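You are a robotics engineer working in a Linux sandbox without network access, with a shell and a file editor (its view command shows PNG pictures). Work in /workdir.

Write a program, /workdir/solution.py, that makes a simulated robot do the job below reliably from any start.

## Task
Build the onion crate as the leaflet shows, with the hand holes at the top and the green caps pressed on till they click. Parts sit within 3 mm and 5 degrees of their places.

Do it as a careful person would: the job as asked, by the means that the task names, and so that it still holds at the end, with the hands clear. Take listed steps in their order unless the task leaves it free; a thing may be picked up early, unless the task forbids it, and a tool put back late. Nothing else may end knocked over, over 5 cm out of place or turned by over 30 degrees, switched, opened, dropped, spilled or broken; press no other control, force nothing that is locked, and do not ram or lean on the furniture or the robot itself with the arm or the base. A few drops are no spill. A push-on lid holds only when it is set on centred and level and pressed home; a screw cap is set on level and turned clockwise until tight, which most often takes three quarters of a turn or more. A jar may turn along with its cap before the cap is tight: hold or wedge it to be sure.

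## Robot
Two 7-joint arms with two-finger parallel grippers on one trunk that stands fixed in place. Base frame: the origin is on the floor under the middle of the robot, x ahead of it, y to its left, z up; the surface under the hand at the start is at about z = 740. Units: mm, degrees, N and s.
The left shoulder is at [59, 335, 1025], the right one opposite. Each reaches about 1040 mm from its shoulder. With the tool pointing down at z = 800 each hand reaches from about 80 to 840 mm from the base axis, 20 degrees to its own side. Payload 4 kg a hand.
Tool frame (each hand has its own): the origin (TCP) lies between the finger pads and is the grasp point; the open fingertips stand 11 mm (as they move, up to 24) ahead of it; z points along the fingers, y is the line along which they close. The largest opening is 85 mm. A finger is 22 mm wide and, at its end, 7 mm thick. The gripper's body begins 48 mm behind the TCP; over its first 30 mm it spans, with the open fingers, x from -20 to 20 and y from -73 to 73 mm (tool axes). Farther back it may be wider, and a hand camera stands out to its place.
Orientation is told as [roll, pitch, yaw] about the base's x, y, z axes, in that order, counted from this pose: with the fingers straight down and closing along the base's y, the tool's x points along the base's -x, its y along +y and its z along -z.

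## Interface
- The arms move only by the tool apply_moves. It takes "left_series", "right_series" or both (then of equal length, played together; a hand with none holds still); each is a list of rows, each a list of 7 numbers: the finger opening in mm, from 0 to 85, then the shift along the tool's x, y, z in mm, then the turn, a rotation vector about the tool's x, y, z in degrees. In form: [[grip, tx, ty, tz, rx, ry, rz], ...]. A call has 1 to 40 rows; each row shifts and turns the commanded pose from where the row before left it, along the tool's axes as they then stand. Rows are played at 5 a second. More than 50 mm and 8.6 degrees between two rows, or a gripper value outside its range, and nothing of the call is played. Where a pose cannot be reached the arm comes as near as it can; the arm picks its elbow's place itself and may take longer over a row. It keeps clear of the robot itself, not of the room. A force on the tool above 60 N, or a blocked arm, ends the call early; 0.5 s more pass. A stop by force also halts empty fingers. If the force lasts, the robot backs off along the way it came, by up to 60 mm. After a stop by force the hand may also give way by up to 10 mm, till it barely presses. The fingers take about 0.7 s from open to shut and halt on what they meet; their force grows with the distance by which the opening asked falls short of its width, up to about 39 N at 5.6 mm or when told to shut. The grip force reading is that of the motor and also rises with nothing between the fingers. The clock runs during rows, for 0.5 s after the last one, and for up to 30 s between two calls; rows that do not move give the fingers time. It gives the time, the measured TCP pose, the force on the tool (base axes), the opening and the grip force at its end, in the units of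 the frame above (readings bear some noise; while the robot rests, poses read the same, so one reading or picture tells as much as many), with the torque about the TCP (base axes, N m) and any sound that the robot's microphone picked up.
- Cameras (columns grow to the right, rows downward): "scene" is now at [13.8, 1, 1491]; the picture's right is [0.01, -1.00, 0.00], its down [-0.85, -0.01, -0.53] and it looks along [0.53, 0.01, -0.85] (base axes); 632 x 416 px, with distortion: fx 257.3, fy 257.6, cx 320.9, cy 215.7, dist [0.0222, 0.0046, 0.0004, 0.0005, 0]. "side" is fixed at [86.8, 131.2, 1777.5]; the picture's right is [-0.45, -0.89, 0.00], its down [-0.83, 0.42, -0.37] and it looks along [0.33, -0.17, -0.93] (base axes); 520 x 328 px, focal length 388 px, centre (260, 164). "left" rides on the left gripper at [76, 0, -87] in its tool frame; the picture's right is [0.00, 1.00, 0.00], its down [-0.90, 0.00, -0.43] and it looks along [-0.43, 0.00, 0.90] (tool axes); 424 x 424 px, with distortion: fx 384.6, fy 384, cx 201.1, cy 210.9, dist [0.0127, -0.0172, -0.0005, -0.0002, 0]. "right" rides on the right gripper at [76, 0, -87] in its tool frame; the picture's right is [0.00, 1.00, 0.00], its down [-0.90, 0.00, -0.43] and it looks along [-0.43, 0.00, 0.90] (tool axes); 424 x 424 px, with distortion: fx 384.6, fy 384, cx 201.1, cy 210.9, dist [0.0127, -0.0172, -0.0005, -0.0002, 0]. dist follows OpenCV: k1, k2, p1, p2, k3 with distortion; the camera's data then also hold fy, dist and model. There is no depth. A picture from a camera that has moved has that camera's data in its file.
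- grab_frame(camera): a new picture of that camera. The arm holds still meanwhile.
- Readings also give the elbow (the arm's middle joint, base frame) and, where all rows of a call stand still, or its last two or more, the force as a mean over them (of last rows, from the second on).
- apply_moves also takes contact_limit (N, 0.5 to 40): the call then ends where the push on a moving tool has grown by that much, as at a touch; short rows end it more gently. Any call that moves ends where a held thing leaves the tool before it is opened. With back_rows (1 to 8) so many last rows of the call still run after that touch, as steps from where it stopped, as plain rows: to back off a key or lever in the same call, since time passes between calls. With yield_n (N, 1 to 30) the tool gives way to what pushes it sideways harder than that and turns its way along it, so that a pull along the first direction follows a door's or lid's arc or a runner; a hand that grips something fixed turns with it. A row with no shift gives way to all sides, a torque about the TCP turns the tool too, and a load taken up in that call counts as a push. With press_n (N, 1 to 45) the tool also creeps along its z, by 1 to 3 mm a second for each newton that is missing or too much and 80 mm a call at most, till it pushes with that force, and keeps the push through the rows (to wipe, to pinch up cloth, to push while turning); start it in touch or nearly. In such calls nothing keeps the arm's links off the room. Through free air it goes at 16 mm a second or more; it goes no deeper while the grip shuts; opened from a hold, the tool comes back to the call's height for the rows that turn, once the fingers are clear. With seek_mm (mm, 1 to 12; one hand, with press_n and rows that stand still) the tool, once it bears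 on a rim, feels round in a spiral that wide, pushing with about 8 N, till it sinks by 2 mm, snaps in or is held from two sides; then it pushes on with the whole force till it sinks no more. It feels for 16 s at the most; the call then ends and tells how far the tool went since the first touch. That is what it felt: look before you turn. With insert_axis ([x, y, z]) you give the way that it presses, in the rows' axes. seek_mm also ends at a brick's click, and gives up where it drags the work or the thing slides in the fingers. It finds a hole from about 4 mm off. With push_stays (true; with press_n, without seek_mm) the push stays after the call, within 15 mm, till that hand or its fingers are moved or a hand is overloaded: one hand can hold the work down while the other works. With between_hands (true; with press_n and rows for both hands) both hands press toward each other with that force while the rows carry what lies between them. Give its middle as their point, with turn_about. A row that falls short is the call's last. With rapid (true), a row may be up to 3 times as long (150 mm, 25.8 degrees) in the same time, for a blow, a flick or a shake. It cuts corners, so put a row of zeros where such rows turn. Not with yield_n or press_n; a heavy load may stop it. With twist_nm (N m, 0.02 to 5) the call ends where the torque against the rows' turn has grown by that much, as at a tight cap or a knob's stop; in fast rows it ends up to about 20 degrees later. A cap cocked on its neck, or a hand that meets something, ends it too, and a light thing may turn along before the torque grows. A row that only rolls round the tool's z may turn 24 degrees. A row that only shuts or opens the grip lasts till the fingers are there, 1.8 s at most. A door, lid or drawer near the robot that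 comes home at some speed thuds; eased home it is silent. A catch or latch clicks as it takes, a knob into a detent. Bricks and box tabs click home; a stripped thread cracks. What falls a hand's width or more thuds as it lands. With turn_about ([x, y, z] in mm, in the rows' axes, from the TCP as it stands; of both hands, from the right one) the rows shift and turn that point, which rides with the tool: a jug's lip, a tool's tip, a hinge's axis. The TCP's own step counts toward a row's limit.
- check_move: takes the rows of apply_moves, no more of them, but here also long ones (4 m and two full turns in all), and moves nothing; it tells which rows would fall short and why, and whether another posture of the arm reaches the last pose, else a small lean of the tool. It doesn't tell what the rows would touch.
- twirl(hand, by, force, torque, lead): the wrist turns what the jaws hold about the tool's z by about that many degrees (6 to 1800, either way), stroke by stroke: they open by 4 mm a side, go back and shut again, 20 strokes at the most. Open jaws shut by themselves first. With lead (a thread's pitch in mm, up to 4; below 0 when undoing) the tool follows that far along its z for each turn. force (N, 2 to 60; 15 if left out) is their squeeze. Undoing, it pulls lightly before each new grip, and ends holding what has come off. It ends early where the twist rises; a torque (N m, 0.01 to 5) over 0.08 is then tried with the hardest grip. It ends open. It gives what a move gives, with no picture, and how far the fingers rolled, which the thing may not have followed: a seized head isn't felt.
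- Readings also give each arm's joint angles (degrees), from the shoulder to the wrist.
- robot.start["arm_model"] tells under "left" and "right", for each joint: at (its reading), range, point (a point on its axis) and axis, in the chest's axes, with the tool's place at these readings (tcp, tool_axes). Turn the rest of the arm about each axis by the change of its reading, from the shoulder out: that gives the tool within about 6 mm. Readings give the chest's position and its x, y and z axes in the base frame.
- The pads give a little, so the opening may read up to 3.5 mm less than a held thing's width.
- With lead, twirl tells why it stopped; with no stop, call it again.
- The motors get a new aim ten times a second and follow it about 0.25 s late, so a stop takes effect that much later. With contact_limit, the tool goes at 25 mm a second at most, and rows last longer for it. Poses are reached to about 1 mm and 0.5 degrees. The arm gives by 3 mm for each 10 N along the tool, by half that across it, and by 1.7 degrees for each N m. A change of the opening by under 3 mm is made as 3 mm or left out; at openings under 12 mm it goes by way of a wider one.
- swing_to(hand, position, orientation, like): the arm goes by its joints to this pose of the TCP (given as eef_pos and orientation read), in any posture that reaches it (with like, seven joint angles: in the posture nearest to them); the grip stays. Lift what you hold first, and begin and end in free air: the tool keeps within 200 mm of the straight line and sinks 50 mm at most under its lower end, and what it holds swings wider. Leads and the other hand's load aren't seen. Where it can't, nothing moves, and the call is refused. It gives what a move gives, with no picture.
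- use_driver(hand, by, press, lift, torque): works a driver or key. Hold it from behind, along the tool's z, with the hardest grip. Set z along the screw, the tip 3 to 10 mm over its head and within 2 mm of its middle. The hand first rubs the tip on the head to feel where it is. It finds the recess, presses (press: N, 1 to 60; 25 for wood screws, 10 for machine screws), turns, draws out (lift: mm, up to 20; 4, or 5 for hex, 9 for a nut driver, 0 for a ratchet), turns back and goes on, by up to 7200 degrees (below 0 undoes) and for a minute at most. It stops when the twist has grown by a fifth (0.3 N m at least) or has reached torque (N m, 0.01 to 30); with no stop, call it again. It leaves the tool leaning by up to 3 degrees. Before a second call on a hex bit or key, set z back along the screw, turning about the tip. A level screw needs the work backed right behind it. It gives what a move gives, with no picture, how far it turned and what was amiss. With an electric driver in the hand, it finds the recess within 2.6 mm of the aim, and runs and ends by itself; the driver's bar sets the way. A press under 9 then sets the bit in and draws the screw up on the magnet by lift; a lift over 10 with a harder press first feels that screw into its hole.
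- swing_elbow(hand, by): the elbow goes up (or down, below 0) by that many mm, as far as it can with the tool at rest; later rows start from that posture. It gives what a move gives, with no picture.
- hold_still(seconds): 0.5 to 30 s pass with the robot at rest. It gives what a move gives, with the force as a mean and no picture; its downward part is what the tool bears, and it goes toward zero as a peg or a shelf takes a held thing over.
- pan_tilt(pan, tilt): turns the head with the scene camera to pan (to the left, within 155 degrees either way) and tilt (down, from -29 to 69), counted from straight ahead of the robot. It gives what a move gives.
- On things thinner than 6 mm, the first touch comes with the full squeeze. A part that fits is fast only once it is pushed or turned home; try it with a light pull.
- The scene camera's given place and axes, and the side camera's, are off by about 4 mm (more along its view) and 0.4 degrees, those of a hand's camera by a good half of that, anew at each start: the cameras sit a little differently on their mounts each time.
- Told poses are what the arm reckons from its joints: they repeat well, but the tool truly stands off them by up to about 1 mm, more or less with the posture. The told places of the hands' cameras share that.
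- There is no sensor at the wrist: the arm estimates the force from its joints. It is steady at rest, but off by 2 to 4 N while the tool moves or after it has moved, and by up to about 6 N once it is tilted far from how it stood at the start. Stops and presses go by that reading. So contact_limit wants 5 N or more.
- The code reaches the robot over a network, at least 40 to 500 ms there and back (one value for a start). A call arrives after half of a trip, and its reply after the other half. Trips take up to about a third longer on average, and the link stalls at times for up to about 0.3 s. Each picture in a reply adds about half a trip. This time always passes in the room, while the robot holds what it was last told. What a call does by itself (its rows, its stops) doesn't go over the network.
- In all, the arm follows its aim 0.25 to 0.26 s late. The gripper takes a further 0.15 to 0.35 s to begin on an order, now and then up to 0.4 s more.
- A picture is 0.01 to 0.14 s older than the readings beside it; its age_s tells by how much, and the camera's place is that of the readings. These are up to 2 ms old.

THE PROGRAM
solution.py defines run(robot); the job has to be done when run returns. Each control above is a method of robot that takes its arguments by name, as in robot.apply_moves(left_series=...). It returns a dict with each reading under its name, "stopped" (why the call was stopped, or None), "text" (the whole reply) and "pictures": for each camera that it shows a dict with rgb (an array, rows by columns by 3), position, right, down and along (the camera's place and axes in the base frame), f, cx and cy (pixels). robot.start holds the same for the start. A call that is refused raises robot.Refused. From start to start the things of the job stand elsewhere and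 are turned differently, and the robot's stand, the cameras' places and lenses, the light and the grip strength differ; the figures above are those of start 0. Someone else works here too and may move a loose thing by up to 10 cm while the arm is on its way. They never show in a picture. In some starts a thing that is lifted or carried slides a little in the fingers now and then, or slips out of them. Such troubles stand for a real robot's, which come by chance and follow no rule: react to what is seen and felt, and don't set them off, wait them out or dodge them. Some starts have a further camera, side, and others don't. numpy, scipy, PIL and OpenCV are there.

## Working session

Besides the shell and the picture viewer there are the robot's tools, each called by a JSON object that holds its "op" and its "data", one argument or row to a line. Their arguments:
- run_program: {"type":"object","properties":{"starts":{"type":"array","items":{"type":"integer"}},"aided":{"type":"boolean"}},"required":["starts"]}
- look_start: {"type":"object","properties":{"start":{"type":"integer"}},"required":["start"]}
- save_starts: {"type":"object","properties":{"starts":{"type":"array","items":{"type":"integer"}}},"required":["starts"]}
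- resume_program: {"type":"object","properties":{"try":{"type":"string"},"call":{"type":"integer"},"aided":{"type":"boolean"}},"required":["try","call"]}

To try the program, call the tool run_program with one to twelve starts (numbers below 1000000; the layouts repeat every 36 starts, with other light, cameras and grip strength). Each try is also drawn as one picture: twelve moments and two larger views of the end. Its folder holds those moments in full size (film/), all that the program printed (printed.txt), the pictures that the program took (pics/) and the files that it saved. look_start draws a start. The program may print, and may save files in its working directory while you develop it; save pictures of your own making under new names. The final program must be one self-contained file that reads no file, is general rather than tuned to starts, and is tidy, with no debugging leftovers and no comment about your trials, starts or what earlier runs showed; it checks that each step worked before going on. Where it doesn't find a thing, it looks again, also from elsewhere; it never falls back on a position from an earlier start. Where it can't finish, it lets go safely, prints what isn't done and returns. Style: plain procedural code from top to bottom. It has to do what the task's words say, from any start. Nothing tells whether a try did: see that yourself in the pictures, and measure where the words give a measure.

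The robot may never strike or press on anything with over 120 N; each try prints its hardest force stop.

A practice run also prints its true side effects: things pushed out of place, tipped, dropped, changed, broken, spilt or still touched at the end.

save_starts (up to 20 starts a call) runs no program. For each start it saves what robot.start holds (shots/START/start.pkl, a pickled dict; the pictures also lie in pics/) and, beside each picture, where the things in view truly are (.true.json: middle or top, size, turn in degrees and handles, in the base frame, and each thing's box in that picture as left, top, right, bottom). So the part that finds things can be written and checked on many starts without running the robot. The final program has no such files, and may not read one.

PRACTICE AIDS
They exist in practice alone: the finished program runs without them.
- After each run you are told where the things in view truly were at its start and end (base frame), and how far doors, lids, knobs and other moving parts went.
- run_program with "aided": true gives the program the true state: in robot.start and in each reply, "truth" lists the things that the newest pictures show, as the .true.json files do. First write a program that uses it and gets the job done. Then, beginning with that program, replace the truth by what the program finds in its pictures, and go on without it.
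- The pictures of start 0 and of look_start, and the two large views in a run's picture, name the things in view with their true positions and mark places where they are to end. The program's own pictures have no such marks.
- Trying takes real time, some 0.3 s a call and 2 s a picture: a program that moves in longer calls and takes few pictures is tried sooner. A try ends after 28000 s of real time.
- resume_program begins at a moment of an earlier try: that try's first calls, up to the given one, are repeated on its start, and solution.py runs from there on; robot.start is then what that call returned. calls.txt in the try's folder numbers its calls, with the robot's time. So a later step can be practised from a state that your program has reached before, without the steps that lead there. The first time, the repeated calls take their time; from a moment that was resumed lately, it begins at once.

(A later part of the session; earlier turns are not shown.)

```bash
cd /workdir && cat src/a_geo.py src/b_vis.py
```

```text
"""Build the onion crate: posts, end boards, slats, top rails and caps, in the leaflet's order.

Every part is located by fitting its known edges to the camera pictures. One hand carries a part
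while the other watches it, so that the part's seat in the fingers is measured just before it is
put in. Poses are 4 x 4 matrices in the base frame; units are mm, degrees and N.
"""
import itertools

import cv2
import numpy as np
from numpy.linalg import inv, norm
from scipy.spatial import cKDTree
from scipy.spatial.transform import Rotation

# ---------------------------------------------------------------- poses

X, Y, Z = np.eye(3)
UP = Z
FINGERS_DOWN = np.diag([-1.0, 1.0, -1.0])


def frame(position=(0, 0, 0), turn=(0, 0, 0)):
    """A pose from a position and a rotation vector."""
    pose = np.eye(4)
    pose[:3, :3] = cv2.Rodrigues(np.radians(turn, dtype=float))[0]
    pose[:3, 3] = position
    return pose


def frames(steps):
    """Many poses at once, each from a shift and a rotation vector."""
    poses = np.tile(np.eye(4), (len(steps), 1, 1))
    poses[:, :3, :3] = Rotation.from_rotvec(steps[:, 3:], degrees=True).as_matrix()
    poses[:, :3, 3] = steps[:, :3]
    return poses


def level(x, y, z, yaw=0.0):
    return frame((x, y, z), (0, 0, yaw))


def from_axes(position, axes):
    pose = np.eye(4)
    u, _, v = np.linalg.svd(np.array(axes, float).T)
    pose[:3, :3] = u @ v
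    pose[:3, 3] = position
    return pose


def step_of(pose):
    """The shift and the rotation vector of a pose, as six numbers."""
    return np.r_[pose[:3, 3], Rotation.from_matrix(pose[:3, :3]).as_rotvec(degrees=True)]


def stepped(pose, step):
    return pose @ frame(step[:3], step[3:])


def shifted(pose, by):
    return frame(by) @ pose


def apply(pose, points):
    return np.asarray(points, float) @ pose[:3, :3].T + pose[:3, 3]


def yaw_of(pose):
    return np.degrees(np.arctan2(pose[1, 0], pose[0, 0]))


def angle_between(a, b):
    return np.degrees(np.arccos(np.clip(np.dot(a, b) / norm(a) / norm(b), -1, 1)))


def wrap(angle):
    return (angle + 180) % 360 - 180


def unit(v):
    return v / np.maximum(norm(v, axis=-1, keepdims=True), 1e-9)


# ---------------------------------------------------------------- the parts and the hands

TABLE = 740.0
MAT = TABLE + 8
TENON = 15.7
POST_HEIGHT = 103.0
PIN_HEIGHT = 21.3
BEVEL = 0.15
CORNERS = [(105, 65), (-105, 65), (-105, -65), (105, -65)]
CAP_PROFILE = [(8.3, 0.0), (11.2, 5.5), (12.0, 11.5), (10.8, 17.5), (6.3, 23.0)]


def loop(points):
    return list(zip(points, points[1:] + points[:1]))


def rectangle(x, y, half_x, half_y, z):
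    return loop([(x + a * half_x, y + b * half_y, z) for a, b in ((-1, -1), (1, -1), (1, 1), (-1, 1))])


def circle(x, y, radius, z):
    return loop([(x + radius * np.cos(a), y + radius * np.sin(a), z) for a in np.arange(16) * np.pi / 8])


def prism(outline, axis, low, high, ridges):
    """The edges of an outline drawn out along an axis; ridges are its sharp corners."""
    near = [np.insert(np.array(p, float), axis, low + BEVEL) for p in outline]
    far = [np.insert(np.array(p, float), axis, high - BEVEL) for p in outline]
    return loop(near) + loop(far) + [(near[i], far[i]) for i in ridges]


def block(x0, x1, y0, y1, z0, z1):
    outline = [(x0 + BEVEL, y0 + BEVEL), (x1 - BEVEL, y0 + BEVEL), (x1 - BEVEL, y1 - BEVEL), (x0 + BEVEL, y1 - BEVEL)]
    return prism(outline, 2, z0, z1, range(4))


def along_edges(edges, spacing, trim):
    """Points along edges, with each one's direction and the number of its edge."""
    points, directions, numbers = [], [], []
    for number, (a, b) in enumerate(np.array(edges, float)):
        length = norm(b - a)
        margin = min(trim, length / 2)
        steps = np.linspace(margin, length - margin, int((length - 2 * margin) / spacing) + 1)
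        points.append(a + np.outer(steps, (b - a) / length))
        directions.append(np.tile((b - a) / length, (len(steps), 1)))
        numbers.append(np.full(len(steps), number))
    return np.vstack(points), np.vstack(directions), np.concatenate(numbers)


def shape(edges, boxes, bounds=None):
    """What is known of a kind of part: edges to look for, and boxes that hide or obstruct."""
    boxes = np.array(boxes, float)
    bounds = boxes if bounds is None else np.array(bounds, float)
    wire = along_edges(sum((block(*box) for box in bounds), []), 4.0, 0.0)[0]
    return {"edges": along_edges(edges, 2.0, 1.3), "boxes": boxes, "bounds": bounds, "wire": wire,
            "long edges": [edge for edge in np.array(edges, float) if norm(edge[1] - edge[0]) > 60],
            "middle": (wire.min(0) + wire.max(0)) / 2,
            "outline": np.array(list(itertools.product(*zip(wire.min(0), wire.max(0)))))}


def board_shape():
    box = (-122, 122, -82, 82, -18, 0)
    sockets = sum((rectangle(x, y, 7.2, 7.2, 0) for x, y in CORNERS), [])
    return shape(block(*box) + sockets, [box])


def post_shape():
    """The origin is at the shoulder above the tenon; the grooves face +x and +y."""
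    h, w, g = POST_HEIGHT, 12 - BEVEL, 3.85
    outline = [(-w, -w), (w, -w), (w, -g), (6, -g), (6, g), (w, g), (w, w), (g, w), (g, 6), (-g, 6), (-g, w), (-w, w)]
    tenon = (-7, 7, -7, 7, -TENON, 1)
    edges = prism(outline, 2, 0, h, (0, 1, 2, 5, 6, 7, 10, 11)) + block(*tenon)
    boxes = [(-12, 6, -12, 6, 0, h), (-12, 12, -12, -g, 0, h), (-12, -g, -12, 12, 0, h), (g, 12, g, 12, 0, h),
             tenon, (-3.6, 3.6, -3.6, 3.6, h - 1, h + PIN_HEIGHT)]
    return shape(edges, boxes, [(-12, 12, -12, 12, 0, h), tenon, (-4, 4, -4, 4, h, h + PIN_HEIGHT)])


def end_shape():
    x, top = 58.5 - BEVEL, 102 - BEVEL
    edges = prism([(-x, BEVEL), (x, BEVEL), (x, top), (-x, top)], 1, -3.5, 3.5, range(4))
    edges += [((-22, y, z), (22, y, z)) for y in (-3.35, 3.35) for z in (66, 86)]
    boxes = [(-58.5, 58.5, -3.5, 3.5, 0, 66), (-58.5, 58.5, -3.5, 3.5, 86, 102),
             (-58.5, -29, -3.5, 3.5, 0, 102), (29, 58.5, -3.5, 3.5, 0, 102)]
    return shape(edges, boxes, [(-58.5, 58.5, -3.5, 3.5, 0, 102)])


def slat_shape():
    quarter = [(98.35, 15.0), (96.5, 16.85), (76.5, 16.85), (68.5, 13.35)]
    half = quarter + [(-x, z) for x, z in quarter[::-1]]
    outline = [(x, 17 + z) for x, z in half] + [(-x, 17 - z) for x, z in half]
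    boxes = [(-98.5, 98.5, -3.5, 3.5, 3.5, 30.5), (-98, -75, -3.5, 3.5, 0, 34), (75, 98, -3.5, 3.5, 0, 34)]
    return shape(prism(outline, 1, -3.5, 3.5, (0, 7, 8, 15)), boxes, [(-98.5, 98.5, -3.5, 3.5, 0, 34)])


def rail_shape():
    box = (-120, 120, -13, 13, 0, 10)
    holes = sum((circle(x, 0, 4.35, z) for x in (-105, 105) for z in (0, 10)), [])
    return shape(block(*box) + holes, [box])


def cap_shape():
    return shape(circle(0, 0, 4.3, 0), [(-9, 9, -9, 9, 0, 23)], [(-11, 11, -11, 11, 0, 23)])


def fixture(*boxes):
    return shape(block(*boxes[0]), boxes)


SHAPES = {
    "board": board_shape(), "post": post_shape(), "end board": end_shape(), "slat": slat_shape(),
    "rail": rail_shape(), "cap": cap_shape(),
    "left mat": fixture((-31, 290, -140, 140, -8, 0),
                        *[(38 * i - 8, 38 * i + 8, y - 8, y + 8, 0, 12) for i in range(6) for y in (-85, 85)],
                        (205, 290, -72, -60, 0, 8), (205, 290, 60, 72, 0, 8)),
    "right mat": fixture((-130, 190, -140, 140, -8, 0), (-20, 20, -116, 116, 0, 17),
                         (72, 88, -50, 50, 0, 10), (137, 153, -50, 50, 0, 10)),
    "leaflet": fixture((0, 4, -211, 211, 0, 302)),
}

WOODEN = ("post", "end board", "slat", "rail")

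# The turns after which a part has the same outline, but its grooves or its hand hole elsewhere.
LOOK_ALIKES = {"post": [level(0, 0, 0, yaw) for yaw in (90, 180, 270)], "end board": [frame((0, 0, 102), (180, 0, 0))]}

# Where the parts lie ready, in the frame of their mat.
LAID_OUT = {
    "left mat": [("slat", level(38 * i, 0, 0, 90)) for i in range(6)]
    + [("rail", level(x, 0, 8, 90)) for x in (222, 270)],
    "right mat": [("post", level(0, y, 2 + TENON, -90)) for y in (96, 32, -32, -96)]
    + [("end board", level(x, 0, 0, 90)) for x in (80, 145)],
}

LEAFLET_LEAN = frame(turn=(0, 28, 0))
CAMERA_ON_TOOL = from_axes((75.7, 0, -86.55), [(0, 1, 0), (-0.9026, 0, -0.4305), (-0.4305, 0, 0.9026)])


def fingertip(gap):
    """How far the fingertips stand ahead of the TCP."""
    return np.sqrt(55 ** 2 - ((gap - 13) / 2) ** 2) - 31


def hand_boxes(gap):
    """The gripper as boxes in the tool frame: first the fingers, then its body, camera and wrist."""
    tip, y = fingertip(gap), gap / 2
    finger = [(-11, 11, y, y + 7, tip - 38, tip), (-11, 11, y, y + 14, tip - 38, tip - 4),
              (-14, 14, y + 10, y + 21, tip - 40, tip - 26), (-19, 19, y, y + 31, -48, tip - 37),
              (-19, 19, y, min(73, y + 43), -48, tip - 55)]
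    mirrored = [(x0, x1, -y1, -y0, z0, z1) for x0, x1, y0, y1, z0, z1 in finger]
    body = [(-20, 20, -73, 73, -95, -48), (-40, 40, -45, 45, -150, -78), (-57, -28, -25, 25, -128, -79),
            (40, 104, -22, 22, -125, -79), (-48, 75, -48, 48, -230, -145), (-50, 50, -50, 50, -360, -230)]
    return np.array(finger + mirrored + body, float)


def box_corners(boxes):
    return boxes[:, list(itertools.product((0, 1), (2, 3), (4, 5)))].reshape(-1, 3)


def distance_to_boxes(points, boxes):
    outside = np.maximum(boxes[:, 0::2, None] - points.T, points.T - boxes[:, 1::2, None])
    return np.sqrt((np.maximum(outside, 0) ** 2).sum(1).min(initial=1e6))


def new_part(kind, pose):
    return {"kind": kind, "pose": pose}


def middle_of(part):
    return apply(part["pose"], SHAPES[part["kind"]]["middle"])


# ---------------------------------------------------------------- pictures

def make_view(camera, picture, correction, parts, hands):
    """A picture, freed of distortion, with its camera's pose; hands are the grippers in it, as (pose, boxes)."""
    told = from_axes(picture["position"], [picture["right"], picture["down"], picture["along"]])
    lens = np.array([[picture["f"], 0, picture["cx"]], [0, picture.get("fy", picture["f"]), picture["cy"]], [0, 0, 1]])
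    maps = cv2.initUndistortRectifyMap(lens, np.array(picture.get("dist", np.zeros(5)), float), None, lens,
                                       picture["rgb"].shape[1::-1], cv2.CV_32FC1)
    image = cv2.GaussianBlur(picture["rgb"].astype(np.float32) / 255, (0, 0), 0.7)
    image = cv2.remap(image, *maps, cv2.INTER_CUBIC, borderMode=cv2.BORDER_REPLICATE)
    noise = float(np.median(norm(image[:, 2:] - image[:, :-2], axis=2)))
    return {"camera": camera, "told": told, "pose": told @ correction, "lens": lens, "image": image, "noise": noise,
            "parts": parts, "hands": hands}


def project(view, points):
    """The pixels of points in the base frame."""
    local = (points - view["pose"][:3, 3]) @ (view["pose"][:3, :3] @ view["lens"].T)
    return local[..., :2] / np.maximum(local[..., 2:], 1e-3)


def ray_of(view, pixels):
    return unit(np.insert(np.asarray(pixels, float), 2, 1, axis=-1) @ (view["pose"][:3, :3] @ inv(view["lens"])).T)


def at_height(view, pixel, z):
    """Where the rays through pixels meet a level plane."""
    ray = ray_of(view, pixel)
    return view["pose"][:3, 3] + ray * (z - view["pose"][2, 3]) / np.minimum(ray[..., 2:], -1e-3)


def in_picture(view, pixels, margin=5):
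    height, width = view["image"].shape[:2]
    return ((pixels >= margin) & (pixels <= np.array([width, height]) - 1 - margin)).all(-1)


def lookup(image, pixels):
    """Interpolated image values at an array of pixels."""
    flat = np.clip(pixels, -9, 9999).reshape(-1, 2).astype(np.float32)
    padded = np.resize(flat, (len(flat) // 1000 + 1, 1000, 2))
    values = cv2.remap(image, padded, None, cv2.INTER_LINEAR, borderMode=cv2.BORDER_REPLICATE)
    return values.reshape((-1,) + image.shape[2:])[:len(flat)].reshape(pixels.shape[:-1] + image.shape[2:])


def crosses(low, high, pace):
    """Which lines of sight pass through a box, given its corners from the eye and one over each line's run."""
    a, b = low[..., None] * pace, high[..., None] * pace
    enter, leave = np.minimum(a, b).max(-2), np.maximum(a, b).min(-2)
    return (enter < leave) & (leave > 0) & (enter < 1)


def unhidden(view, points):
    """Which points the camera sees past the known parts and the grippers."""
    eye = view["pose"][:3, 3]
    solids = [(pose, boxes, 1.2) for pose, boxes in view["hands"]]
    solids += [(p["pose"], SHAPES[p["kind"]]["boxes"], -0.45) for p in view["parts"]]
    runs, seen = np.ascontiguousarray((points - eye).T), np.ones(len(points), bool)
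    for pose, boxes, margin in solids:
        start, pace = (eye - pose[:3, 3]) @ pose[:3, :3], 1 / (pose[:3, :3].T @ runs + 1e-9)
        low, high = boxes[:, 0::2] - margin - start, boxes[:, 1::2] + margin - start
        near = np.flatnonzero(seen & crosses(low.min(0), high.max(0), pace))
        seen[near] = ~crosses(low, high, pace[:, near]).any(0)
    return seen


def cap_outline(eye):
    """The outline of a cap as it is seen from a point in its own frame."""
    angles = np.arange(48) * np.pi / 24
    rings = np.array([(r * np.cos(a), r * np.sin(a), z) for r, z in CAP_PROFILE for a in angles])
    sight = unit(np.array([0, 0, 11.5]) - eye)
    across = np.linalg.svd(sight[None])[2][1:]
    flat = (rings - eye) @ across.T / ((rings - eye) @ sight)[:, None]
    rim = rings[cv2.convexHull(flat.astype(np.float32), returnPoints=False)[:, 0]]
    points, directions, _ = along_edges(loop(list(rim)), 1.5, 0.75)
    return points, directions


def edge_points(view, part):
    """A part's edge points in its own frame, with the outlines of its round pieces."""
    points, directions, numbers = SHAPES[part["kind"]]["edges"]
    eye = apply(inv(part["pose"]), view["pose"][:3, 3])
    if part["kind"] == "post":
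        side = unit(np.cross(eye, UP)) * 4.0
        pin = [(s * side + UP * (POST_HEIGHT + 1), s * side + UP * (POST_HEIGHT + PIN_HEIGHT - 3)) for s in (-1, 1)]
        more, ways, extra = along_edges(pin, 1.5, 0.5)
        return np.vstack([points, more]), np.vstack([directions, ways]), np.r_[numbers, 500 + extra]
    if part["kind"] == "cap":
        more, ways = cap_outline(eye)
        return np.vstack([points, more]), np.vstack([directions, ways]), np.r_[numbers, np.full(len(more), 500)]
    return points, directions, numbers


def visible_edges(view, parts):
    """The parts' edge points that can be seen. Those that can't be told from other edges get no weight."""
    columns = []
    for index, part in enumerate(parts):
        local, directions, numbers = edge_points(view, part)
        columns.append((np.full(len(local), index), numbers, apply(part["pose"], local), directions @ part["pose"][:3, :3].T))
    owner, number, points, directions = (np.concatenate(column) for column in zip(*columns))
    keep = in_picture(view, project(view, points))
    keep[keep] = unhidden(view, points[keep])
    owner, number, points, directions = owner[keep], number[keep], points[keep], directions[keep]
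    pixels = project(view, points)
    tangent = project(view, points + 0.1 * directions) - pixels
    scale = norm(tangent, axis=1) * 10
    tangent = unit(tangent)
    normal = np.stack([-tangent[:, 1], tangent[:, 0]], 1)
    size, keep = np.minimum(scale / 1.5, 1), scale > 0.08
    if len(pixels):
        i, j = cKDTree(pixels).query_pairs(4.5, output_type="ndarray").T
        apart = np.abs(((pixels[i] - pixels[j]) * normal[i]).sum(1))
        rivals = ((owner[i] != owner[j]) | (number[i] != number[j])) & (apart > 0.9) & (apart < 3.0)
        rivals &= np.abs((tangent[i] * tangent[j]).sum(1)) > 0.96
        keep[i[rivals]] = keep[j[rivals]] = False
    return {"owner": owner, "points": points, "directions": directions, "pixels": pixels,
            "tangent": tangent, "normal": normal, "size": size, "weight": size * keep}


def match_edges(view, edges, reach):
    """How far across each edge point the picture shows an edge, and how sure that is."""
    across = np.arange(-reach - 1.25, reach + 1.3, 0.25)
    line = (edges["pixels"][:, None] + across[:, None] * edges["normal"][:, None]).astype(np.float32)
    profile = sum(lookup(view["image"], line + np.float32(along * edges["tangent"][:, None])) for along in range(-2, 3)) / 5
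    slope = np.sqrt((profile[:, 8:] - profile[:, :-8]) ** 2 @ np.ones(3, np.float32))
    across = across[5:-5]
    left, middle, right = slope[:, :-2], slope[:, 1:-1], slope[:, 2:]
    merit = middle * ((middle >= left) & (middle > right)) * np.exp(-(across / reach) ** 2)
    pick = (np.arange(len(merit)), merit.argmax(1))
    bend = np.minimum(left[pick] - 2 * middle[pick] + right[pick], -1e-9)
    offset = across[pick[1]] + 0.125 * np.clip((left[pick] - right[pick]) / bend, -1, 1)
    floor = 0.012 + 1.2 * view["noise"]
    sure = np.clip((middle[pick] - floor) / (2 * floor), 0, 1) * (merit[pick] > 0)
    return offset, sure


def pixel_motion(view, points, about):
    """How the pixels of points move with the six numbers of a step of the frame that carries them."""
    axes = about[:3, :3].T
    arms = points - about[:3, 3]
    motion = [np.broadcast_to(axis, points.shape) for axis in axes]
    motion += [np.radians(np.cross(axis, arms)) for axis in axes]
    here = project(view, points)
    return np.stack([(project(view, points + 0.01 * m) - here) * 100 for m in motion], 2)


def body(members, about, spread):
    """Parts or views that a fit may move as one about a frame, or each in its own if that is None.
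    Spread tells how far they may go each of the six ways."""
    return {"members": members, "about": about, "spread": np.array(spread, float) + 1e-4,
            "step": np.zeros(6), "start": [m["pose"] for m in members]}


def is_among(thing, things):
    return any(other is thing for other in things)


def move_body(b, step):
    b["step"] = step
    change = frame(step[:3], step[3:])
    for member, start in zip(b["members"], b["start"]):
        member["pose"] = start @ change if b["about"] is None else b["about"] @ change @ inv(b["about"]) @ start


def fit(views, bodies, fixed=(), reaches=(5, 3.5, 2.5, 2.5)):
    """Move the bodies till the edges of their parts lie on those in the pictures.

    A body of views corrects their cameras. Each part gets how much of its edges should show as
    "shown", and the share of that which was found as "found".
    """
    parts = [m for b in bodies for m in b["members"] if "kind" in m] + list(fixed)
    spread = np.concatenate([b["spread"] for b in bodies])
    for reach in reaches:
        rows, offsets, weights, shares, owners = [], [], [], [], []
        for view in views:
            edges = visible_edges(view, parts)
            offset, sure = match_edges(view, edges, reach)
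            row = np.zeros((len(offset), 6 * len(bodies)))
            for k, b in enumerate(bodies):
                moved = np.array([is_among(part, b["members"]) - is_among(view, b["members"]) for part in parts])
                about = view["pose"] if b["about"] is None else stepped(b["about"], b["step"])
                motion = pixel_motion(view, edges["points"], about)
                row[:, 6 * k:6 * k + 6] = np.einsum("ni,nij->nj", edges["normal"], motion) * moved[edges["owner"], None]
            rows.append(row), offsets.append(offset), weights.append(sure * edges["weight"])
            shares.append(edges["weight"]), owners.append(edges["owner"])
        row, offset, weight, share, owner = (np.concatenate(c) for c in (rows, offsets, weights, shares, owners))
        so_far = np.concatenate([b["step"] for b in bodies])
        change = np.zeros(len(spread))
        for tolerance in reach * np.array([0.6, 0.45, 0.3, 0.25, 0.25]):
            miss = offset - row @ change
            trust = weight / (1 + (miss / tolerance) ** 2) ** 2
            normal = (row.T * trust) @ row + np.diag(spread ** -2)
            change = np.linalg.solve(normal, (row.T * trust) @ offset - so_far / spread ** 2)
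        for k, b in enumerate(bodies):
            move_body(b, (so_far + change)[6 * k:6 * k + 6])
    hit = (np.abs(offset - row @ change) < 1.0) & (weight > 0.1 * share)
    for k, part in enumerate(parts):
        part["shown"] = share[owner == k].sum()
        part["found"] = (share * hit)[owner == k].sum() / max(part["shown"], 10)


def edge_maps(view):
    """The strength of the picture's edges for each of eight directions, from 0 to 1."""
    if "edge maps" not in view:
        gx = cv2.Sobel(view["image"], cv2.CV_32F, 1, 0) / 4
        gy = cv2.Sobel(view["image"], cv2.CV_32F, 0, 1) / 4
        xx, xy, yy = (product @ np.ones(3, np.float32) for product in (gx * gx, gx * gy, gy * gy))
        strength = np.maximum(np.sqrt(xx + yy) - 1.5 * view["noise"], 0)
        strength /= strength + 0.07
        angles = np.arange(8, dtype=np.float32)[:, None, None] * np.float32(np.pi / 8)
        share = (xx * np.cos(angles) ** 2 + xy * np.sin(2 * angles) + yy * np.sin(angles) ** 2) / (xx + yy + 1e-9)
        view["edge maps"] = strength * share * share * share
    return view["edge maps"]


def sector_of(run_x, run_y):
    """Which of the eight edge maps shows an edge that runs this way in the picture."""
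    return (np.arctan2(run_x, -run_y) * np.float32(8 / np.pi) + 8.5).astype(int) % 8


def widened(maps, grain):
    """Edge maps that forgive a miss of about half a grain, in pixels, and are empty at the border."""
    width = 2 * int(grain / 2) + 1
    maps = np.array([cv2.GaussianBlur(cv2.dilate(m, np.ones((width, width))), (0, 0), grain / 3) for m in maps])
    maps[:, [0, -1]] = maps[:, :, [0, -1]] = 0
    return maps


def support(view, maps, poses, points, directions, weights):
    """For each of many poses, how well the edge maps bear out edge points that are given in its frame."""
    cameras = np.float32(view["lens"] @ (inv(view["pose"]) @ poses)[:, :3])
    points, directions = np.float32(np.c_[points, np.ones(len(points))].T), np.float32(directions.T)
    scores = []
    for chunk in np.array_split(cameras, len(cameras) // 200 + 1):
        (x, y, z), (dx, dy, dz) = (chunk @ points).swapaxes(0, 1), (chunk[:, :, :3] @ directions).swapaxes(0, 1)
        x, y = x / np.maximum(z, 1), y / np.maximum(z, 1)
        column, row = np.clip(x + 0.5, 0, maps.shape[2] - 1).astype(int), np.clip(y + 0.5, 0, maps.shape[1] - 1).astype(int)
        scores.append(maps[sector_of(dx - x * dz, dy - y * dz), row, column] @ np.float32(weights))
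    return np.concatenate(scores)


def best_step(views, parts, about, spans, grain):
    """Of a grid of steps about a frame, within spans each way, the one that lays the parts' edges best."""
    seen = [(view, visible_edges(view, parts)) for view in views]
    seen = [(view, edges) for view, edges in seen if len(edges["owner"]) > 5]
    if not seen:
        return np.zeros(6)
    speeds = [np.percentile(norm(pixel_motion(view, edges["points"], about), axis=1), 85, axis=0) for view, edges in seen]
    sweep = np.array(spans) * np.max(speeds, axis=0)
    while np.prod(2 * np.ceil(sweep / grain) + 1) > 30000:
        grain *= 1.15
    grid = np.array(list(itertools.product(*[np.linspace(-span, span, 2 * int(count) + 1)
                                             for span, count in zip(spans, np.ceil(sweep / grain))])))
    poses, score = about @ frames(grid) @ inv(about), 0
    for view, edges in seen:
        every = len(edges["owner"]) * len(grid) // 5000000 + 1
        score += every * support(view, widened(edge_maps(view), grain), poses,
                                 *(edges[key][::every] for key in ("points", "directions", "weight")))
    return grid[np.argmax(score * (1 - 0.04 * norm(grid / (np.array(spans) + 1e-6), axis=1)))]


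def search(views, b, spans, grain=3.0):
    """Move a body of parts by the step that lays its edges best."""
    step = best_step(views, b["members"], stepped(b["about"], b["step"]), spans, grain)
    move_body(b, step_of(stepped(stepped(np.eye(4), b["step"]), step)))


def locate(views, members, about, spread, spans, doubtful=0.93):
    """Fit parts where they are thought to be and, if in doubt, where a search puts them; keep the better."""
    near = body(members, about, spread)
    fit(views, [near], reaches=(3, 2.5))
    scores = [(part["found"], part["shown"]) for part in members]
    if share_found(members) < doubtful:
        before = share_found(members)
        wide = body(members, stepped(about, near["step"]), spread)
        search(views, wide, spans, 2.0)
        fit(views, [body(members, stepped(wide["about"], wide["step"]), 2 * np.array(spread))], reaches=(4, 3, 2.5))
        if share_found(members) < before + 0.04:
            move_body(near, near["step"])
            for part, score in zip(members, scores):
                part["found"], part["shown"] = score
    return share_found(members)


def at_edges(maps, edges):
    column, row = np.round(edges["pixels"]).astype(int).T
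    return maps[sector_of(*edges["tangent"].T), row, column]


def tell_which_way_round(views, part, margin):
    """Turn a part's pose to a look-alike, if the pictures show its grooves or hole there better by a margin."""
    poses = [part["pose"]] + [part["pose"] @ turn for turn in LOOK_ALIKES.get(part["kind"], [])]
    scores = np.r_[margin, np.zeros(len(poses) - 1)]
    for view in views:
        maps = widened(edge_maps(view), 2.0)
        for k, part["pose"] in enumerate(poses):
            edges = visible_edges(view, [part])
            scores[k] += (edges["weight"] + edges["size"]) / 2 @ (at_edges(maps, edges) - 0.35)
    if len(poses) > 1: log("   round", scores - scores[0])  #DEV
    part["pose"] = poses[scores.argmax()]


def share_found(parts):
    return sum(part["found"] * part["shown"] for part in parts) / max(sum(part["shown"] for part in parts), 1)
```

```bash
cd /workdir && cat src/c_find.py src/d_move.py
```

```text
# ---------------------------------------------------------------- finding things by colour

def colour_maps(view):
    """How much each pixel looks like wood, the pale table, a dark mat or a green cap."""
    if "colours" not in view:
        height, width = view["image"].shape[:2]
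        pixels = np.stack(np.meshgrid(np.arange(0, width, 6), np.arange(0, height, 6)), -1).reshape(-1, 2)
        places = at_height(view, pixels, TABLE)
        ahead = (places[:, 0] > 150) & (places[:, 0] < 900) & (np.abs(places[:, 1]) < 600)
        colours = lookup(view["image"], pixels[ahead] if ahead.sum() > 200 else pixels)
        white = np.median(colours[colours[:, 2] >= np.percentile(colours[:, 2], 75)], axis=0)
        red, green, blue = np.moveaxis(view["image"] / white, 2, 0)
        wood = np.clip(((red - blue) / (red + blue + 0.1) - 0.05) / 0.08, 0, 1)
        bright = np.clip(((red + green + blue) / 3 - 0.5) / 0.2, 0, 1)
        view["colours"] = {"wood": wood, "pale": (1 - wood) * bright, "dark": (1 - wood) * (1 - bright),
                           "green": (green - np.maximum(red, blue)) / (green + 0.08)}
    return view["colours"]


def ring(box, margin, spacing=30.0):
    """Points round the top of a box, that far outside its edge."""
    x0, x1, y0, y1, _, z = box
    outline = rectangle((x0 + x1) / 2, (y0 + y1) / 2, (x1 - x0) / 2 + margin, (y1 - y0) / 2 + margin, z)
    return along_edges(outline, spacing, 5.0)[0]


def colour_marks(kind):
    """Points in a thing's frame, and the colour that is to be seen at them."""
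    box = SHAPES[kind]["boxes"][0]
    if kind == "leaflet":
        pictures = [(9, 79, -152, -49, 0), (25, 72, 66, 140, 0)]
        upright = LEAFLET_LEAN @ frame(turn=(0, -90, 0))
        return [(colour, apply(upright, np.vstack([ring((*p[:4], 0, 0), margin, 15.0) for p in pictures])))
                for colour, margin in (("wood", -9), ("pale", 18))]
    if kind == "board":
        return [("wood", np.vstack([ring(box, -7), ring(box, -50)])), ("pale", ring(box, 14))]
    wood = [apply(pose, SHAPES[name]["middle"] + along) for name, pose in LAID_OUT[kind]
            for along in np.outer((-0.7, 0, 0.7), np.eye(3)[2 if name == "post" else 0])
            * np.ptp(SHAPES[name]["wire"], axis=0) / 2]
    return [("dark", ring(box, -7)), ("pale", ring(box, 12)), ("wood", np.array(wood))]


def find_by_colour(view, kind, z, low, high):
    """The level pose, between two corners (x, y, yaw), at which a thing's colours match best."""
    maps, marks = colour_maps(view), colour_marks(kind)
    for step in (np.array([14.0, 14.0, 9.0]), np.array([3.0, 3.0, 1.5])):
        xs, ys, yaws = (np.arange(a, b + s / 2, s) for a, b, s in zip(low, high, step))
        places = np.array([(x, y, z) for x in xs for y in ys], np.float32)
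        blurred = {colour: cv2.GaussianBlur(maps[colour], (0, 0), step[0] / 9) for colour, _ in marks}
        scores = np.array([np.mean([lookup(blurred[colour], project(view, places[:, None] + apply(
            level(0, 0, 0, yaw), points))).mean(1) for colour, points in marks], axis=0) for yaw in yaws])
        turn, place = np.nonzero(scores >= scores.max() - (0.02 if step[0] < 5 else 0))
        best = np.c_[places[place, :2], yaws[turn]].mean(0)
        low, high = best - 1.3 * step, best + 1.3 * step
    return level(best[0], best[1], z, best[2]), scores.max()


def greenness(view):
    return np.clip(colour_maps(view)["green"] / 0.12, 0, 1).astype(np.float32)


def green_spots(view):
    """About where the caps lie that a picture shows."""
    grid = np.moveaxis(np.mgrid[120:950:2.5, -700:700:2.5, MAT + 11:MAT + 12][..., 0], 0, -1)
    pixels = project(view, grid)
    green = cv2.GaussianBlur(lookup(greenness(view), pixels) * in_picture(view, pixels, 1), (0, 0), 2.6)
    spots = []
    for spot in grid[(green > 0.42) & (green == cv2.dilate(green, np.ones((11, 11))))]:
        x, y, _ = apply(inv(job["leaflet"]["pose"]), spot)
        if (x < 0 or abs(y) > 330) and all(norm(spot - other) > 15 for other in spots):
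            spots.append(spot)
    return spots


def greenest_point(views, near, others):
    """The middle of a cap about this point, at any height, that isn't one of the others; or None."""
    grid = np.mgrid[-70:71:2.5, -70:71:2.5, TABLE + 11.5:TABLE + 150:2.5].reshape(3, -1).T + near * (1, 1, 0)
    for other in others:
        grid = grid[norm(grid - other, axis=1) > 20]
    score = np.zeros(len(grid))
    for view in views:
        radius = 12 * view["lens"][0, 0] / norm(near - view["pose"][:3, 3])
        pixels = project(view, grid)
        green = greenness(view)
        for other in others:
            size = 14 * view["lens"][0, 0] / norm(other - view["pose"][:3, 3])
            cv2.circle(green, np.clip(project(view, other), -999, 999).astype(int), int(size), 0, -1)
        score += lookup(cv2.GaussianBlur(green, (0, 0), 0.55 * radius), pixels) * in_picture(view, pixels)
    best = np.argmax(score - norm(grid - near, axis=1) / 120)
    log("   green", grid[best] - near, score[best])  #DEV
    return grid[best] if score[best] > 1.1 else None


def cap_pose(middle, axis):
    """The pose of a cap with this middle and axis; its y axis is level."""
    pose = level(*middle, np.degrees(np.arctan2(axis[1], axis[0]))) @ frame(turn=(0, angle_between(axis, UP), 0))
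    return pose @ frame(-SHAPES["cap"]["middle"])


def hole_direction(views, middle):
    """Which way a cap's dark hole faces; or None if no picture shows it."""
    count = np.arange(900) + 0.5
    z, angle = 1 - count / 450, count * np.pi * (3 - np.sqrt(5))
    ways = np.c_[np.sqrt(1 - z * z) * np.cos(angle), np.sqrt(1 - z * z) * np.sin(angle), z]
    u = unit(np.cross(ways, UP))
    spokes = np.stack([np.cos(a) * u + np.sin(a) * np.cross(ways, u) for a in np.arange(10) * np.pi / 5], 1)
    mouths = middle + 11.5 * ways[:, None]
    score = np.zeros(len(ways))
    for view in views:
        sight = unit(view["pose"][:3, 3] - middle)
        inside, round_it = (project(view, mouths + radius * spokes) for radius in (2.0, 6.3))
        hole, face = (lookup(view["image"][..., 1], pixels) for pixels in (inside, round_it))
        darkness = np.clip(1 - hole.mean(1) / (np.sort(face, axis=1)[:, 2] + 0.01), 0, 1)
        in_sight = (ways @ sight > 0.3) & unhidden(view, mouths[:, 0]) & (lookup(greenness(view), round_it).mean(1) > 0.7)
        score += darkness ** 2 * in_sight
    log("   hole", np.sqrt(score.max()), ways[score.argmax()])  #DEV
    return unit((score[:, None] * ways)[score > 0.8 * score.max()].sum(0)) if score.max() > 0.3 ** 2 else None


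def outline_misfits(view, middle, axes):
    """How badly a cap's green outline in a picture fits each of these axes, whatever its place and size."""
    angles = np.arange(72) * np.pi / 36
    normals = np.c_[np.cos(angles), np.sin(angles)] @ np.linalg.svd((middle - view["pose"][:3, 3])[None])[2][1:]
    spokes = normals[::2]
    points = middle + np.arange(8, 17, 0.2)[:, None, None] * spokes
    green = lookup(view["image"], project(view, points)) @ (-0.5, 1, -0.5)
    outside, contrast = green[-8:].mean(0), green[:8].mean(0) - green[-8:].mean(0)
    clear = unhidden(view, points[-1]) & (contrast > 0.015)
    if clear.sum() < 20:
        return np.zeros(len(axes))
    seen = 8 + 0.2 * np.clip((green - outside)[:, clear] / contrast[clear], 0, 1).sum(0)
    along = np.clip(axes @ normals.T, -1, 1)
    extent = np.max([r * np.sqrt(1 - along ** 2) + (z - 11.5) * along for r, z in CAP_PROFILE], axis=0)
    miss = seen - (extent[:, :, None] / np.maximum(normals @ spokes[clear].T, 1e-3)).min(1)
    free = np.c_[spokes[clear], np.ones(len(seen))]
    return np.minimum((miss - miss @ free @ np.linalg.pinv(free)) ** 2, 1).mean(1)


def cap_axis(views, middle):
    """Which way a cap's top points: away from its hole or, if that faces down, as its outline tells."""
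    hole = hole_direction(views, middle)
    if hole is not None:
        return -hole
    axes = np.array([UP] + [(level(0, 0, 0, yaw) @ frame(turn=(0, tilt, 0)))[:3, 2]
                            for tilt in (62, 82) for yaw in range(0, 360, 10)])
    misfits = sum(outline_misfits(view, middle, axes) for view in views)
    log("   outline", np.sqrt(misfits[0] / (misfits[1:].min() + 1e-9)))  #DEV
    return axes[misfits.argmin()]


# ---------------------------------------------------------------- moving

OTHER = {"left": "right", "right": "left"}
SIDE = {"left": 1, "right": -1}
SAFE_HEIGHT = TABLE + 168
HOME_JOINTS = {"left": [-13, 31, -50, 81, 24, 79, 90], "right": [2, 21, -38, 83, 13, 80, 90]}

job = {}


class Setback(Exception):
    """A step has not worked and must be started afresh."""


def tool_pose(position, yaw=0.0, lean=(0, 0)):
    """A tool pose that points down, leant about its level axes and then turned by yaw."""
    pose = level(*position, yaw) @ frame(turn=(*lean, 0))
    pose[:3, :3] = pose[:3, :3] @ FINGERS_DOWN
    return pose


def yaw_and_lean(pose):
    x, y, z, w = Rotation.from_matrix(pose[:3, :3] @ FINGERS_DOWN).as_quat()
    yaw = np.degrees(2 * np.arctan2(z, w))
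    rest = level(0, 0, 0, -yaw)[:3, :3] @ pose[:3, :3] @ FINGERS_DOWN
    return yaw, Rotation.from_matrix(rest).as_rotvec(degrees=True)[:2]


def measured(hand):
    pose = frame(job["now"][hand + "_eef_pos"])
    pose[:3, :3] = Rotation.from_euler("xyz", job["now"][hand + "_orientation"], degrees=True).as_matrix() @ FINGERS_DOWN
    return pose


def opening(hand):
    return job["now"][hand + "_finger_gap"]


def posture(hand, pose):
    """The arm's wrist and elbow for a tool pose, its last joint's angle, and how near its limits it is."""
    shoulder = job[hand]["shoulder"]
    wrist = pose[:3, 3] - 310 * pose[:3, 2]
    span = norm(wrist - shoulder)
    way = (wrist - shoulder) / span
    along = min((421 ** 2 - 314 ** 2 + span ** 2) / (2 * span), 421)
    outward = unit(np.array([-way[1], way[0], 0]))
    raised = UP / norm(way[:2]) - way * way[2] / norm(way[:2])
    elbow = shoulder + along * way + np.sqrt(421 ** 2 - along ** 2) * (0.97 * raised + 0.24 * SIDE[hand] * outward)
    forearm = unit(wrist - elbow) @ pose[:3, :3]
    pitch, roll = np.degrees(np.arccos(forearm[2])), np.degrees(np.arctan2(forearm[1], forearm[0]))
    over = np.array([(span - 680) / 45, (280 - span) / 33, (pitch - 98) / 16, (35 - pitch) / 20, (abs(roll) - 135) / 25])
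    return {"wrist": wrist, "elbow": elbow, "roll": roll, "strain": max(over.max(), 0)}


def arms_apart(hand, pose, other_pose):
    """About how much room there is between the two arms with their tools at these poses."""
    arms = []
    for name, tool in ((hand, pose), (OTHER[hand], other_pose)):
        arm = posture(name, tool)
        arms.append(np.vstack([apply(tool, [(0, 0, -20), (55, 0, -100), (0, 0, -90), (10, 0, -200)]),
                               np.linspace(arm["wrist"], arm["elbow"], 5)]))
    return norm(arms[0][:, None] - arms[1], axis=2).min() - 130


def load_points(kind, in_hand):
    """The corners of a held part in the tool frame, with room for it to slide a little."""
    return apply(in_hand, box_corners(SHAPES[kind]["bounds"])) + (0, 0, 12)


def underside(hand):
    """Points in the tool frame that tell how low the hand and what it holds reach."""
    points = box_corners(hand_boxes(opening(hand)))
    part = job[hand]["holds"]
    if part is None:
        return np.vstack([points, box_corners(hand_boxes(job[hand]["grip"]))])
    return np.vstack([points, load_points(part["kind"], job[hand]["in hand"])])


def raised(pose, points):
    """The pose, lifted as far as needed to keep these points above everything on the table."""
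    return shifted(pose, UP * max(SAFE_HEIGHT - apply(pose, points)[:, 2].min(), 0))


def stations_between(start, goal, load):
    """The points that a path is to pass. A cap goes round the front of the crate, for it couldn't be got out of it."""
    if load is None or load["kind"] != "cap":
        return np.array([start, goal])
    board = job["board"]["pose"]
    outside = list(apply(board, [(1.4 * x, 1.7 * y, start[2] - board[2, 3]) for x, y in CORNERS]))

    def cost(route):
        legs = [(norm(b - a), apply(inv(board), np.linspace(a, b, 60))) for a, b in zip(route, route[1:])]
        over = sum(length * (np.abs(line[:, :2]) < (118, 78)).all(1).mean() for length, line in legs)
        return sum(length for length, _ in legs) + 20 * over + 4 * np.maximum(route[1:-1, 0] - board[0, 3], 0).sum()

    return min((np.array([start, *by, goal]) for count in range(3) for by in itertools.permutations(outside, count)), key=cost)


def over_the_top(hand, start, goal, points, load=None):
    """Poses from start to goal at a safe height, turning the way round that the wrist allows."""
    a, b = raised(start, points), raised(goal, points)
    (yaw_a, lean_a), (yaw_b, lean_b) = yaw_and_lean(a), yaw_and_lean(b)
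    stations = stations_between(a[:3, 3], b[:3, 3], load)
    along = np.r_[0, np.cumsum(norm(np.diff(stations, axis=0), axis=1) + 1e-6)]
    short = wrap(yaw_b - yaw_a)
    paths = []
    for turn in (short, short - np.copysign(360, short)):
        count = int(max(along[-1] / 45, np.hypot(turn, norm(lean_b - lean_a)) / 8)) + 1
        paths.append([raised(tool_pose([np.interp(t * along[-1], along, column) for column in stations.T], yaw_a + t * turn,
                                       lean_a + t * (lean_b - lean_a)), points) for t in np.linspace(0, 1, count + 1)])
    jumps = [np.abs(np.diff([posture(hand, pose)["roll"] for pose in path])).max() > 180 for path in paths]
    return paths[int(jumps[0] and not jumps[1])]


def rows_through(start, poses, grip, stride=48.0, turn=8.4):
    """Rows that lead from a pose through the given ones in straight lines."""
    rows = []
    for pose in poses:
        step = step_of(inv(start) @ pose)
        count = int(np.ceil(max(norm(step[:3]) / stride, norm(step[3:]) / turn) - 1e-3))
        for k in range(count):
            shift = frame(turn=-step[3:] * k / count)[:3, :3] @ step[:3] / count
            rows.append([float(v) for v in (grip, *shift, *step[3:] / count)])
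        start = pose if count else start
    return rows


def can_reach(hand, poses):
    """Whether the arm can pass through these poses from where it is."""
    rows = rows_through(job[hand]["aim"], poses, job[hand]["grip"], 1000, 90)
    reply = job["robot"].check_move(**{hand + "_series": rows}) if rows else {}
    if reply.get(hand + " hand would fall short"): log("   check", hand, len(rows), reply.get(hand + " hand would fall short")[:110])  #DEV
    return not reply.get(hand + " hand would fall short")


def is_astray(hand, distance, angle):
    off = step_of(inv(job[hand]["aim"]) @ measured(hand))
    return norm(off[:3]) > distance or norm(off[3:]) > angle


def is_holding(hand):
    return abs(opening(hand) - job[hand]["width"] + 0.5) < 3


def move(hand, poses, stride=48.0, rest=0, **options):
    """Move through poses and then rest for some rows. Returns whether the hand got there."""
    state = job[hand]
    rows = rows_through(state["aim"], poses, state["grip"], stride) + [[float(state["grip"])] + [0.0] * 6] * rest
    for first in range(0, len(rows), 40):
        trail = list(itertools.accumulate(np.array(rows[first:first + 40])[:, 1:], stepped, initial=state["aim"]))
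        reply = job["now"] = job["robot"].apply_moves(**{hand + "_series": rows[first:first + 40]}, **options)
        job["heard"] += str(reply.get("heard", ""))
        note_reply(hand)  #DEV
        arrived = not reply["stopped"] and not any("out of reach" in key for key in reply)
        touched = options and reply["stopped"] and "measured" not in reply["stopped"]
        state["aim"] = trail[-1] if arrived else point_on_line(trail, measured(hand)) if touched else measured(hand)
        if not options and is_astray(hand, 5, 2):
            job["now"] = job["robot"].hold_still(seconds=0.8)
            if is_astray(hand, 5, 2):
                log("   resync", hand, step_of(inv(state["aim"]) @ measured(hand)))  #DEV
                state["aim"], arrived = measured(hand), arrived and not is_astray(hand, 14, 5)
        if state["holds"] is not None and not is_holding(hand):
            raise Setback(f"the {state['holds']['kind']} slipped from the fingers")
        if not arrived:
            return False
    return True


def point_on_line(trail, pose):
    """The pose on the line of a straight trail that is nearest to the given one."""
    nearest = min(trail, key=lambda other: norm((other - pose)[:3, 3]))
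    way = unit((trail[-1] - trail[0])[:3, 3])
    return shifted(nearest, way * (way @ (pose - nearest)[:3, 3]))


def set_grip(hand, grip):
    job[hand]["grip"] = grip
    return move(hand, [], rest=4)


def move_by(hand, shift, **options):
    return move(hand, [shifted(job[hand]["aim"], shift)], **options)


def rise(hand):
    """Straight up, till the hand and what it holds are above everything on the table."""
    return move(hand, [raised(job[hand]["aim"], underside(hand))], rest=2)


def park(hand):
    """Out to the hand's own side, clear of the scene camera's view and of the other arm."""
    position, yaw = [400.0, SIDE[hand] * 520.0, TABLE + 340], SIDE[hand] * 90
    arrived = move(hand, over_the_top(hand, job[hand]["aim"], tool_pose(position, yaw), underside(hand)))
    if not arrived or np.abs(np.subtract(job["now"][hand + "_joint angles"], job[hand]["home"])).max() > 50:
        swing_home(hand)


def swing_home(hand):
    """By the joints to the place at the side, in the posture from which the wrist turns freely."""
    position, yaw = [400.0, SIDE[hand] * 520.0, TABLE + 340], SIDE[hand] * 90
    move_by(hand, UP * max(position[2] - job[hand]["aim"][2, 3], 0))
    job["now"] = job["robot"].swing_to(hand=hand, position=position, orientation=[0, 0, yaw], like=HOME_JOINTS[hand])
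    job[hand].update(aim=tool_pose(position, yaw), home=job["now"][hand + "_joint angles"])
    log("   home", hand, job["now"][hand + "_joint angles"])  #DEV


def travel(hand, goal, rest=0):
    """To a pose, over the top of everything; if the arm sticks on the way, anew from the side."""
    for last_try in (False, True):
        path = over_the_top(hand, job[hand]["aim"], goal, underside(hand), job[hand]["holds"])
        if move(hand, path, rest=rest) and (path[-1][2, 3] < goal[2, 3] + 0.1 or move(hand, [goal], stride=25, rest=rest)):
            return True
        if not last_try:
            park(hand)
    return False


def clearance(pose, grip, things, enough=10.0):
    """How near the hand at a pose comes to the table and to these things, up to a distance that is enough."""
    boxes, back = hand_boxes(grip), inv(pose)
    corners = box_corners(boxes)
    low, high = corners.min(0) - enough, corners.max(0) + enough
    room = min(apply(pose, corners)[:, 2].min() - TABLE, enough)
    for thing in things:
        form, place = SHAPES[thing["kind"]], back @ thing["pose"]
        outline = apply(place, form["outline"])
        if room > 0 and (outline.max(0) > low).all() and (outline.min(0) < high).all():
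            wire = apply(place, form["wire"])
            room = min(room, distance_to_boxes(wire[((wire > low) & (wire < high)).all(1)], boxes),
                       distance_to_boxes((corners - place[:3, 3]) @ place[:3, :3], form["boxes"]))
    return room


def is_inside(part, things, depth):
    """Whether a part reaches deeper than this into one of these things, above the mats."""
    wire = apply(part["pose"], SHAPES[part["kind"]]["wire"])
    wire = wire[wire[:, 2] > MAT - depth]
    return any(distance_to_boxes(apply(inv(thing["pose"]), wire), SHAPES[thing["kind"]]["boxes"] + (depth, -depth) * 3) == 0
               for thing in things)


# ---------------------------------------------------------------- looking

def look(camera):
    """A new picture. A hand's picture also tells where its tool, and so what it holds, truly is."""
    reply = job["robot"].grab_frame(camera=camera)
    job["truth"] = reply.get("truth", [])  #DEV
    picture = reply["pictures"][camera]
    view = make_view(camera, picture, job[camera]["correction"] if camera in OTHER else np.eye(4), job["things"], [])
    for hand in OTHER:
        boxes = hand_boxes(opening(hand))
        if hand == camera:
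            view["tool"] = view["told"] @ inv(CAMERA_ON_TOOL)
            view["hands"].append((view["tool"], boxes[:10]))
        else:
            view["hands"].append((measured(hand), boxes))
    return view


def aimed_at(target, distance, yaw, lean):
    """The tool pose that puts the target in the middle of its camera's picture."""
    camera = tool_pose((0, 0, 0), yaw, lean) @ CAMERA_ON_TOOL
    return tool_pose(target - distance * camera[:3, 2] - camera[:3, 3], yaw, lean)


def go_to_view(hand, target, distance, misfit, others=None):
    """Bring a hand's camera to a good place to see a target from; misfit rates a line of sight."""
    others = [job[OTHER[hand]]["aim"]] if others is None else others
    points = underside(hand)
    here = posture(hand, job[hand]["aim"])["roll"]
    camera = job[hand]["aim"] @ CAMERA_ON_TOOL
    sight = target - camera[:3, 3]
    choices = []
    if angle_between(sight, camera[:3, 2]) < 11 and norm(sight) > distance - 50:
        choices.append((misfit(unit(sight)) + abs(norm(sight) - distance) / 100, job[hand]["aim"]))
    for yaw, lean_x, lean_y in itertools.product(range(0, 360, 15), (-36, -18, 0, 18, 36), (-45, -30, -15, 0, 15, 30)):
        nearest = aimed_at(target, distance, yaw, (lean_x, lean_y))
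        sight = (nearest @ CAMERA_ON_TOOL)[:3, 2]
        cost = misfit(sight) + np.hypot(lean_x, lean_y) / 100
        for farther in (0, 70, 140):
            pose = shifted(nearest, -farther * sight)
            arm = posture(hand, pose)
            if arm["strain"] < 0.8 and apply(pose, points)[:, 2].min() > SAFE_HEIGHT - 2:
                effort = 2 * arm["strain"] ** 2 + abs(arm["roll"] - here) / 400 + norm((pose - job[hand]["aim"])[:3, 3]) / 1000
                choices.append((cost + farther / 100 + effort, pose))
    for last_try in (False, True):
        clear = (pose for _, pose in sorted(choices, key=lambda choice: choice[0])
                 if min(arms_apart(hand, pose, other) for other in others) > 50
                 and clearance(pose, 85, [job["leaflet"]], 31) > 30)
        for pose in itertools.islice(clear, 6):
            if can_reach(hand, thinned(over_the_top(hand, job[hand]["aim"], pose, points))):
                return travel(hand, pose, rest=2)
        if not last_try:
            park(hand)
    return False


def views_round(target, distance, slant):
    """Pictures of a place from four sides, taken by the nearer hand at this slant from straight down."""
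    hand = "left" if target[1] > 0 else "right"
    park(OTHER[hand])
    job[hand]["grip"] = 85
    ahead = np.degrees(np.arctan2(*(target - job[hand]["shoulder"])[1::-1]))
    views = []
    for side in (45, 135, 225, 315)[::1 if posture(hand, job[hand]["aim"])["roll"] < 0 else -1]:
        wanted = (level(0, 0, 0, ahead + side) @ frame(turn=(0, -slant, 0)))[:3, :3] @ -UP

        def misfit(sight):
            eye = {"pose": frame(target - distance * sight), "hands": [], "parts": crate_parts() + [job["leaflet"]]}
            off = angle_between(sight, wanted)
            return (off / 20) ** 2 + (4 if off > 60 or not unhidden(eye, target[None])[0] else 0)

        if go_to_view(hand, target, distance, misfit):
            views.append(look(hand))
            log("   view", hand, side, int(angle_between(views[-1]["pose"][:3, 2], wanted)), int(posture(hand, job[hand]["aim"])["roll"]))  #DEV
    return views


def thinned(path):
    return path[:-1:4] + path[-1:]
```

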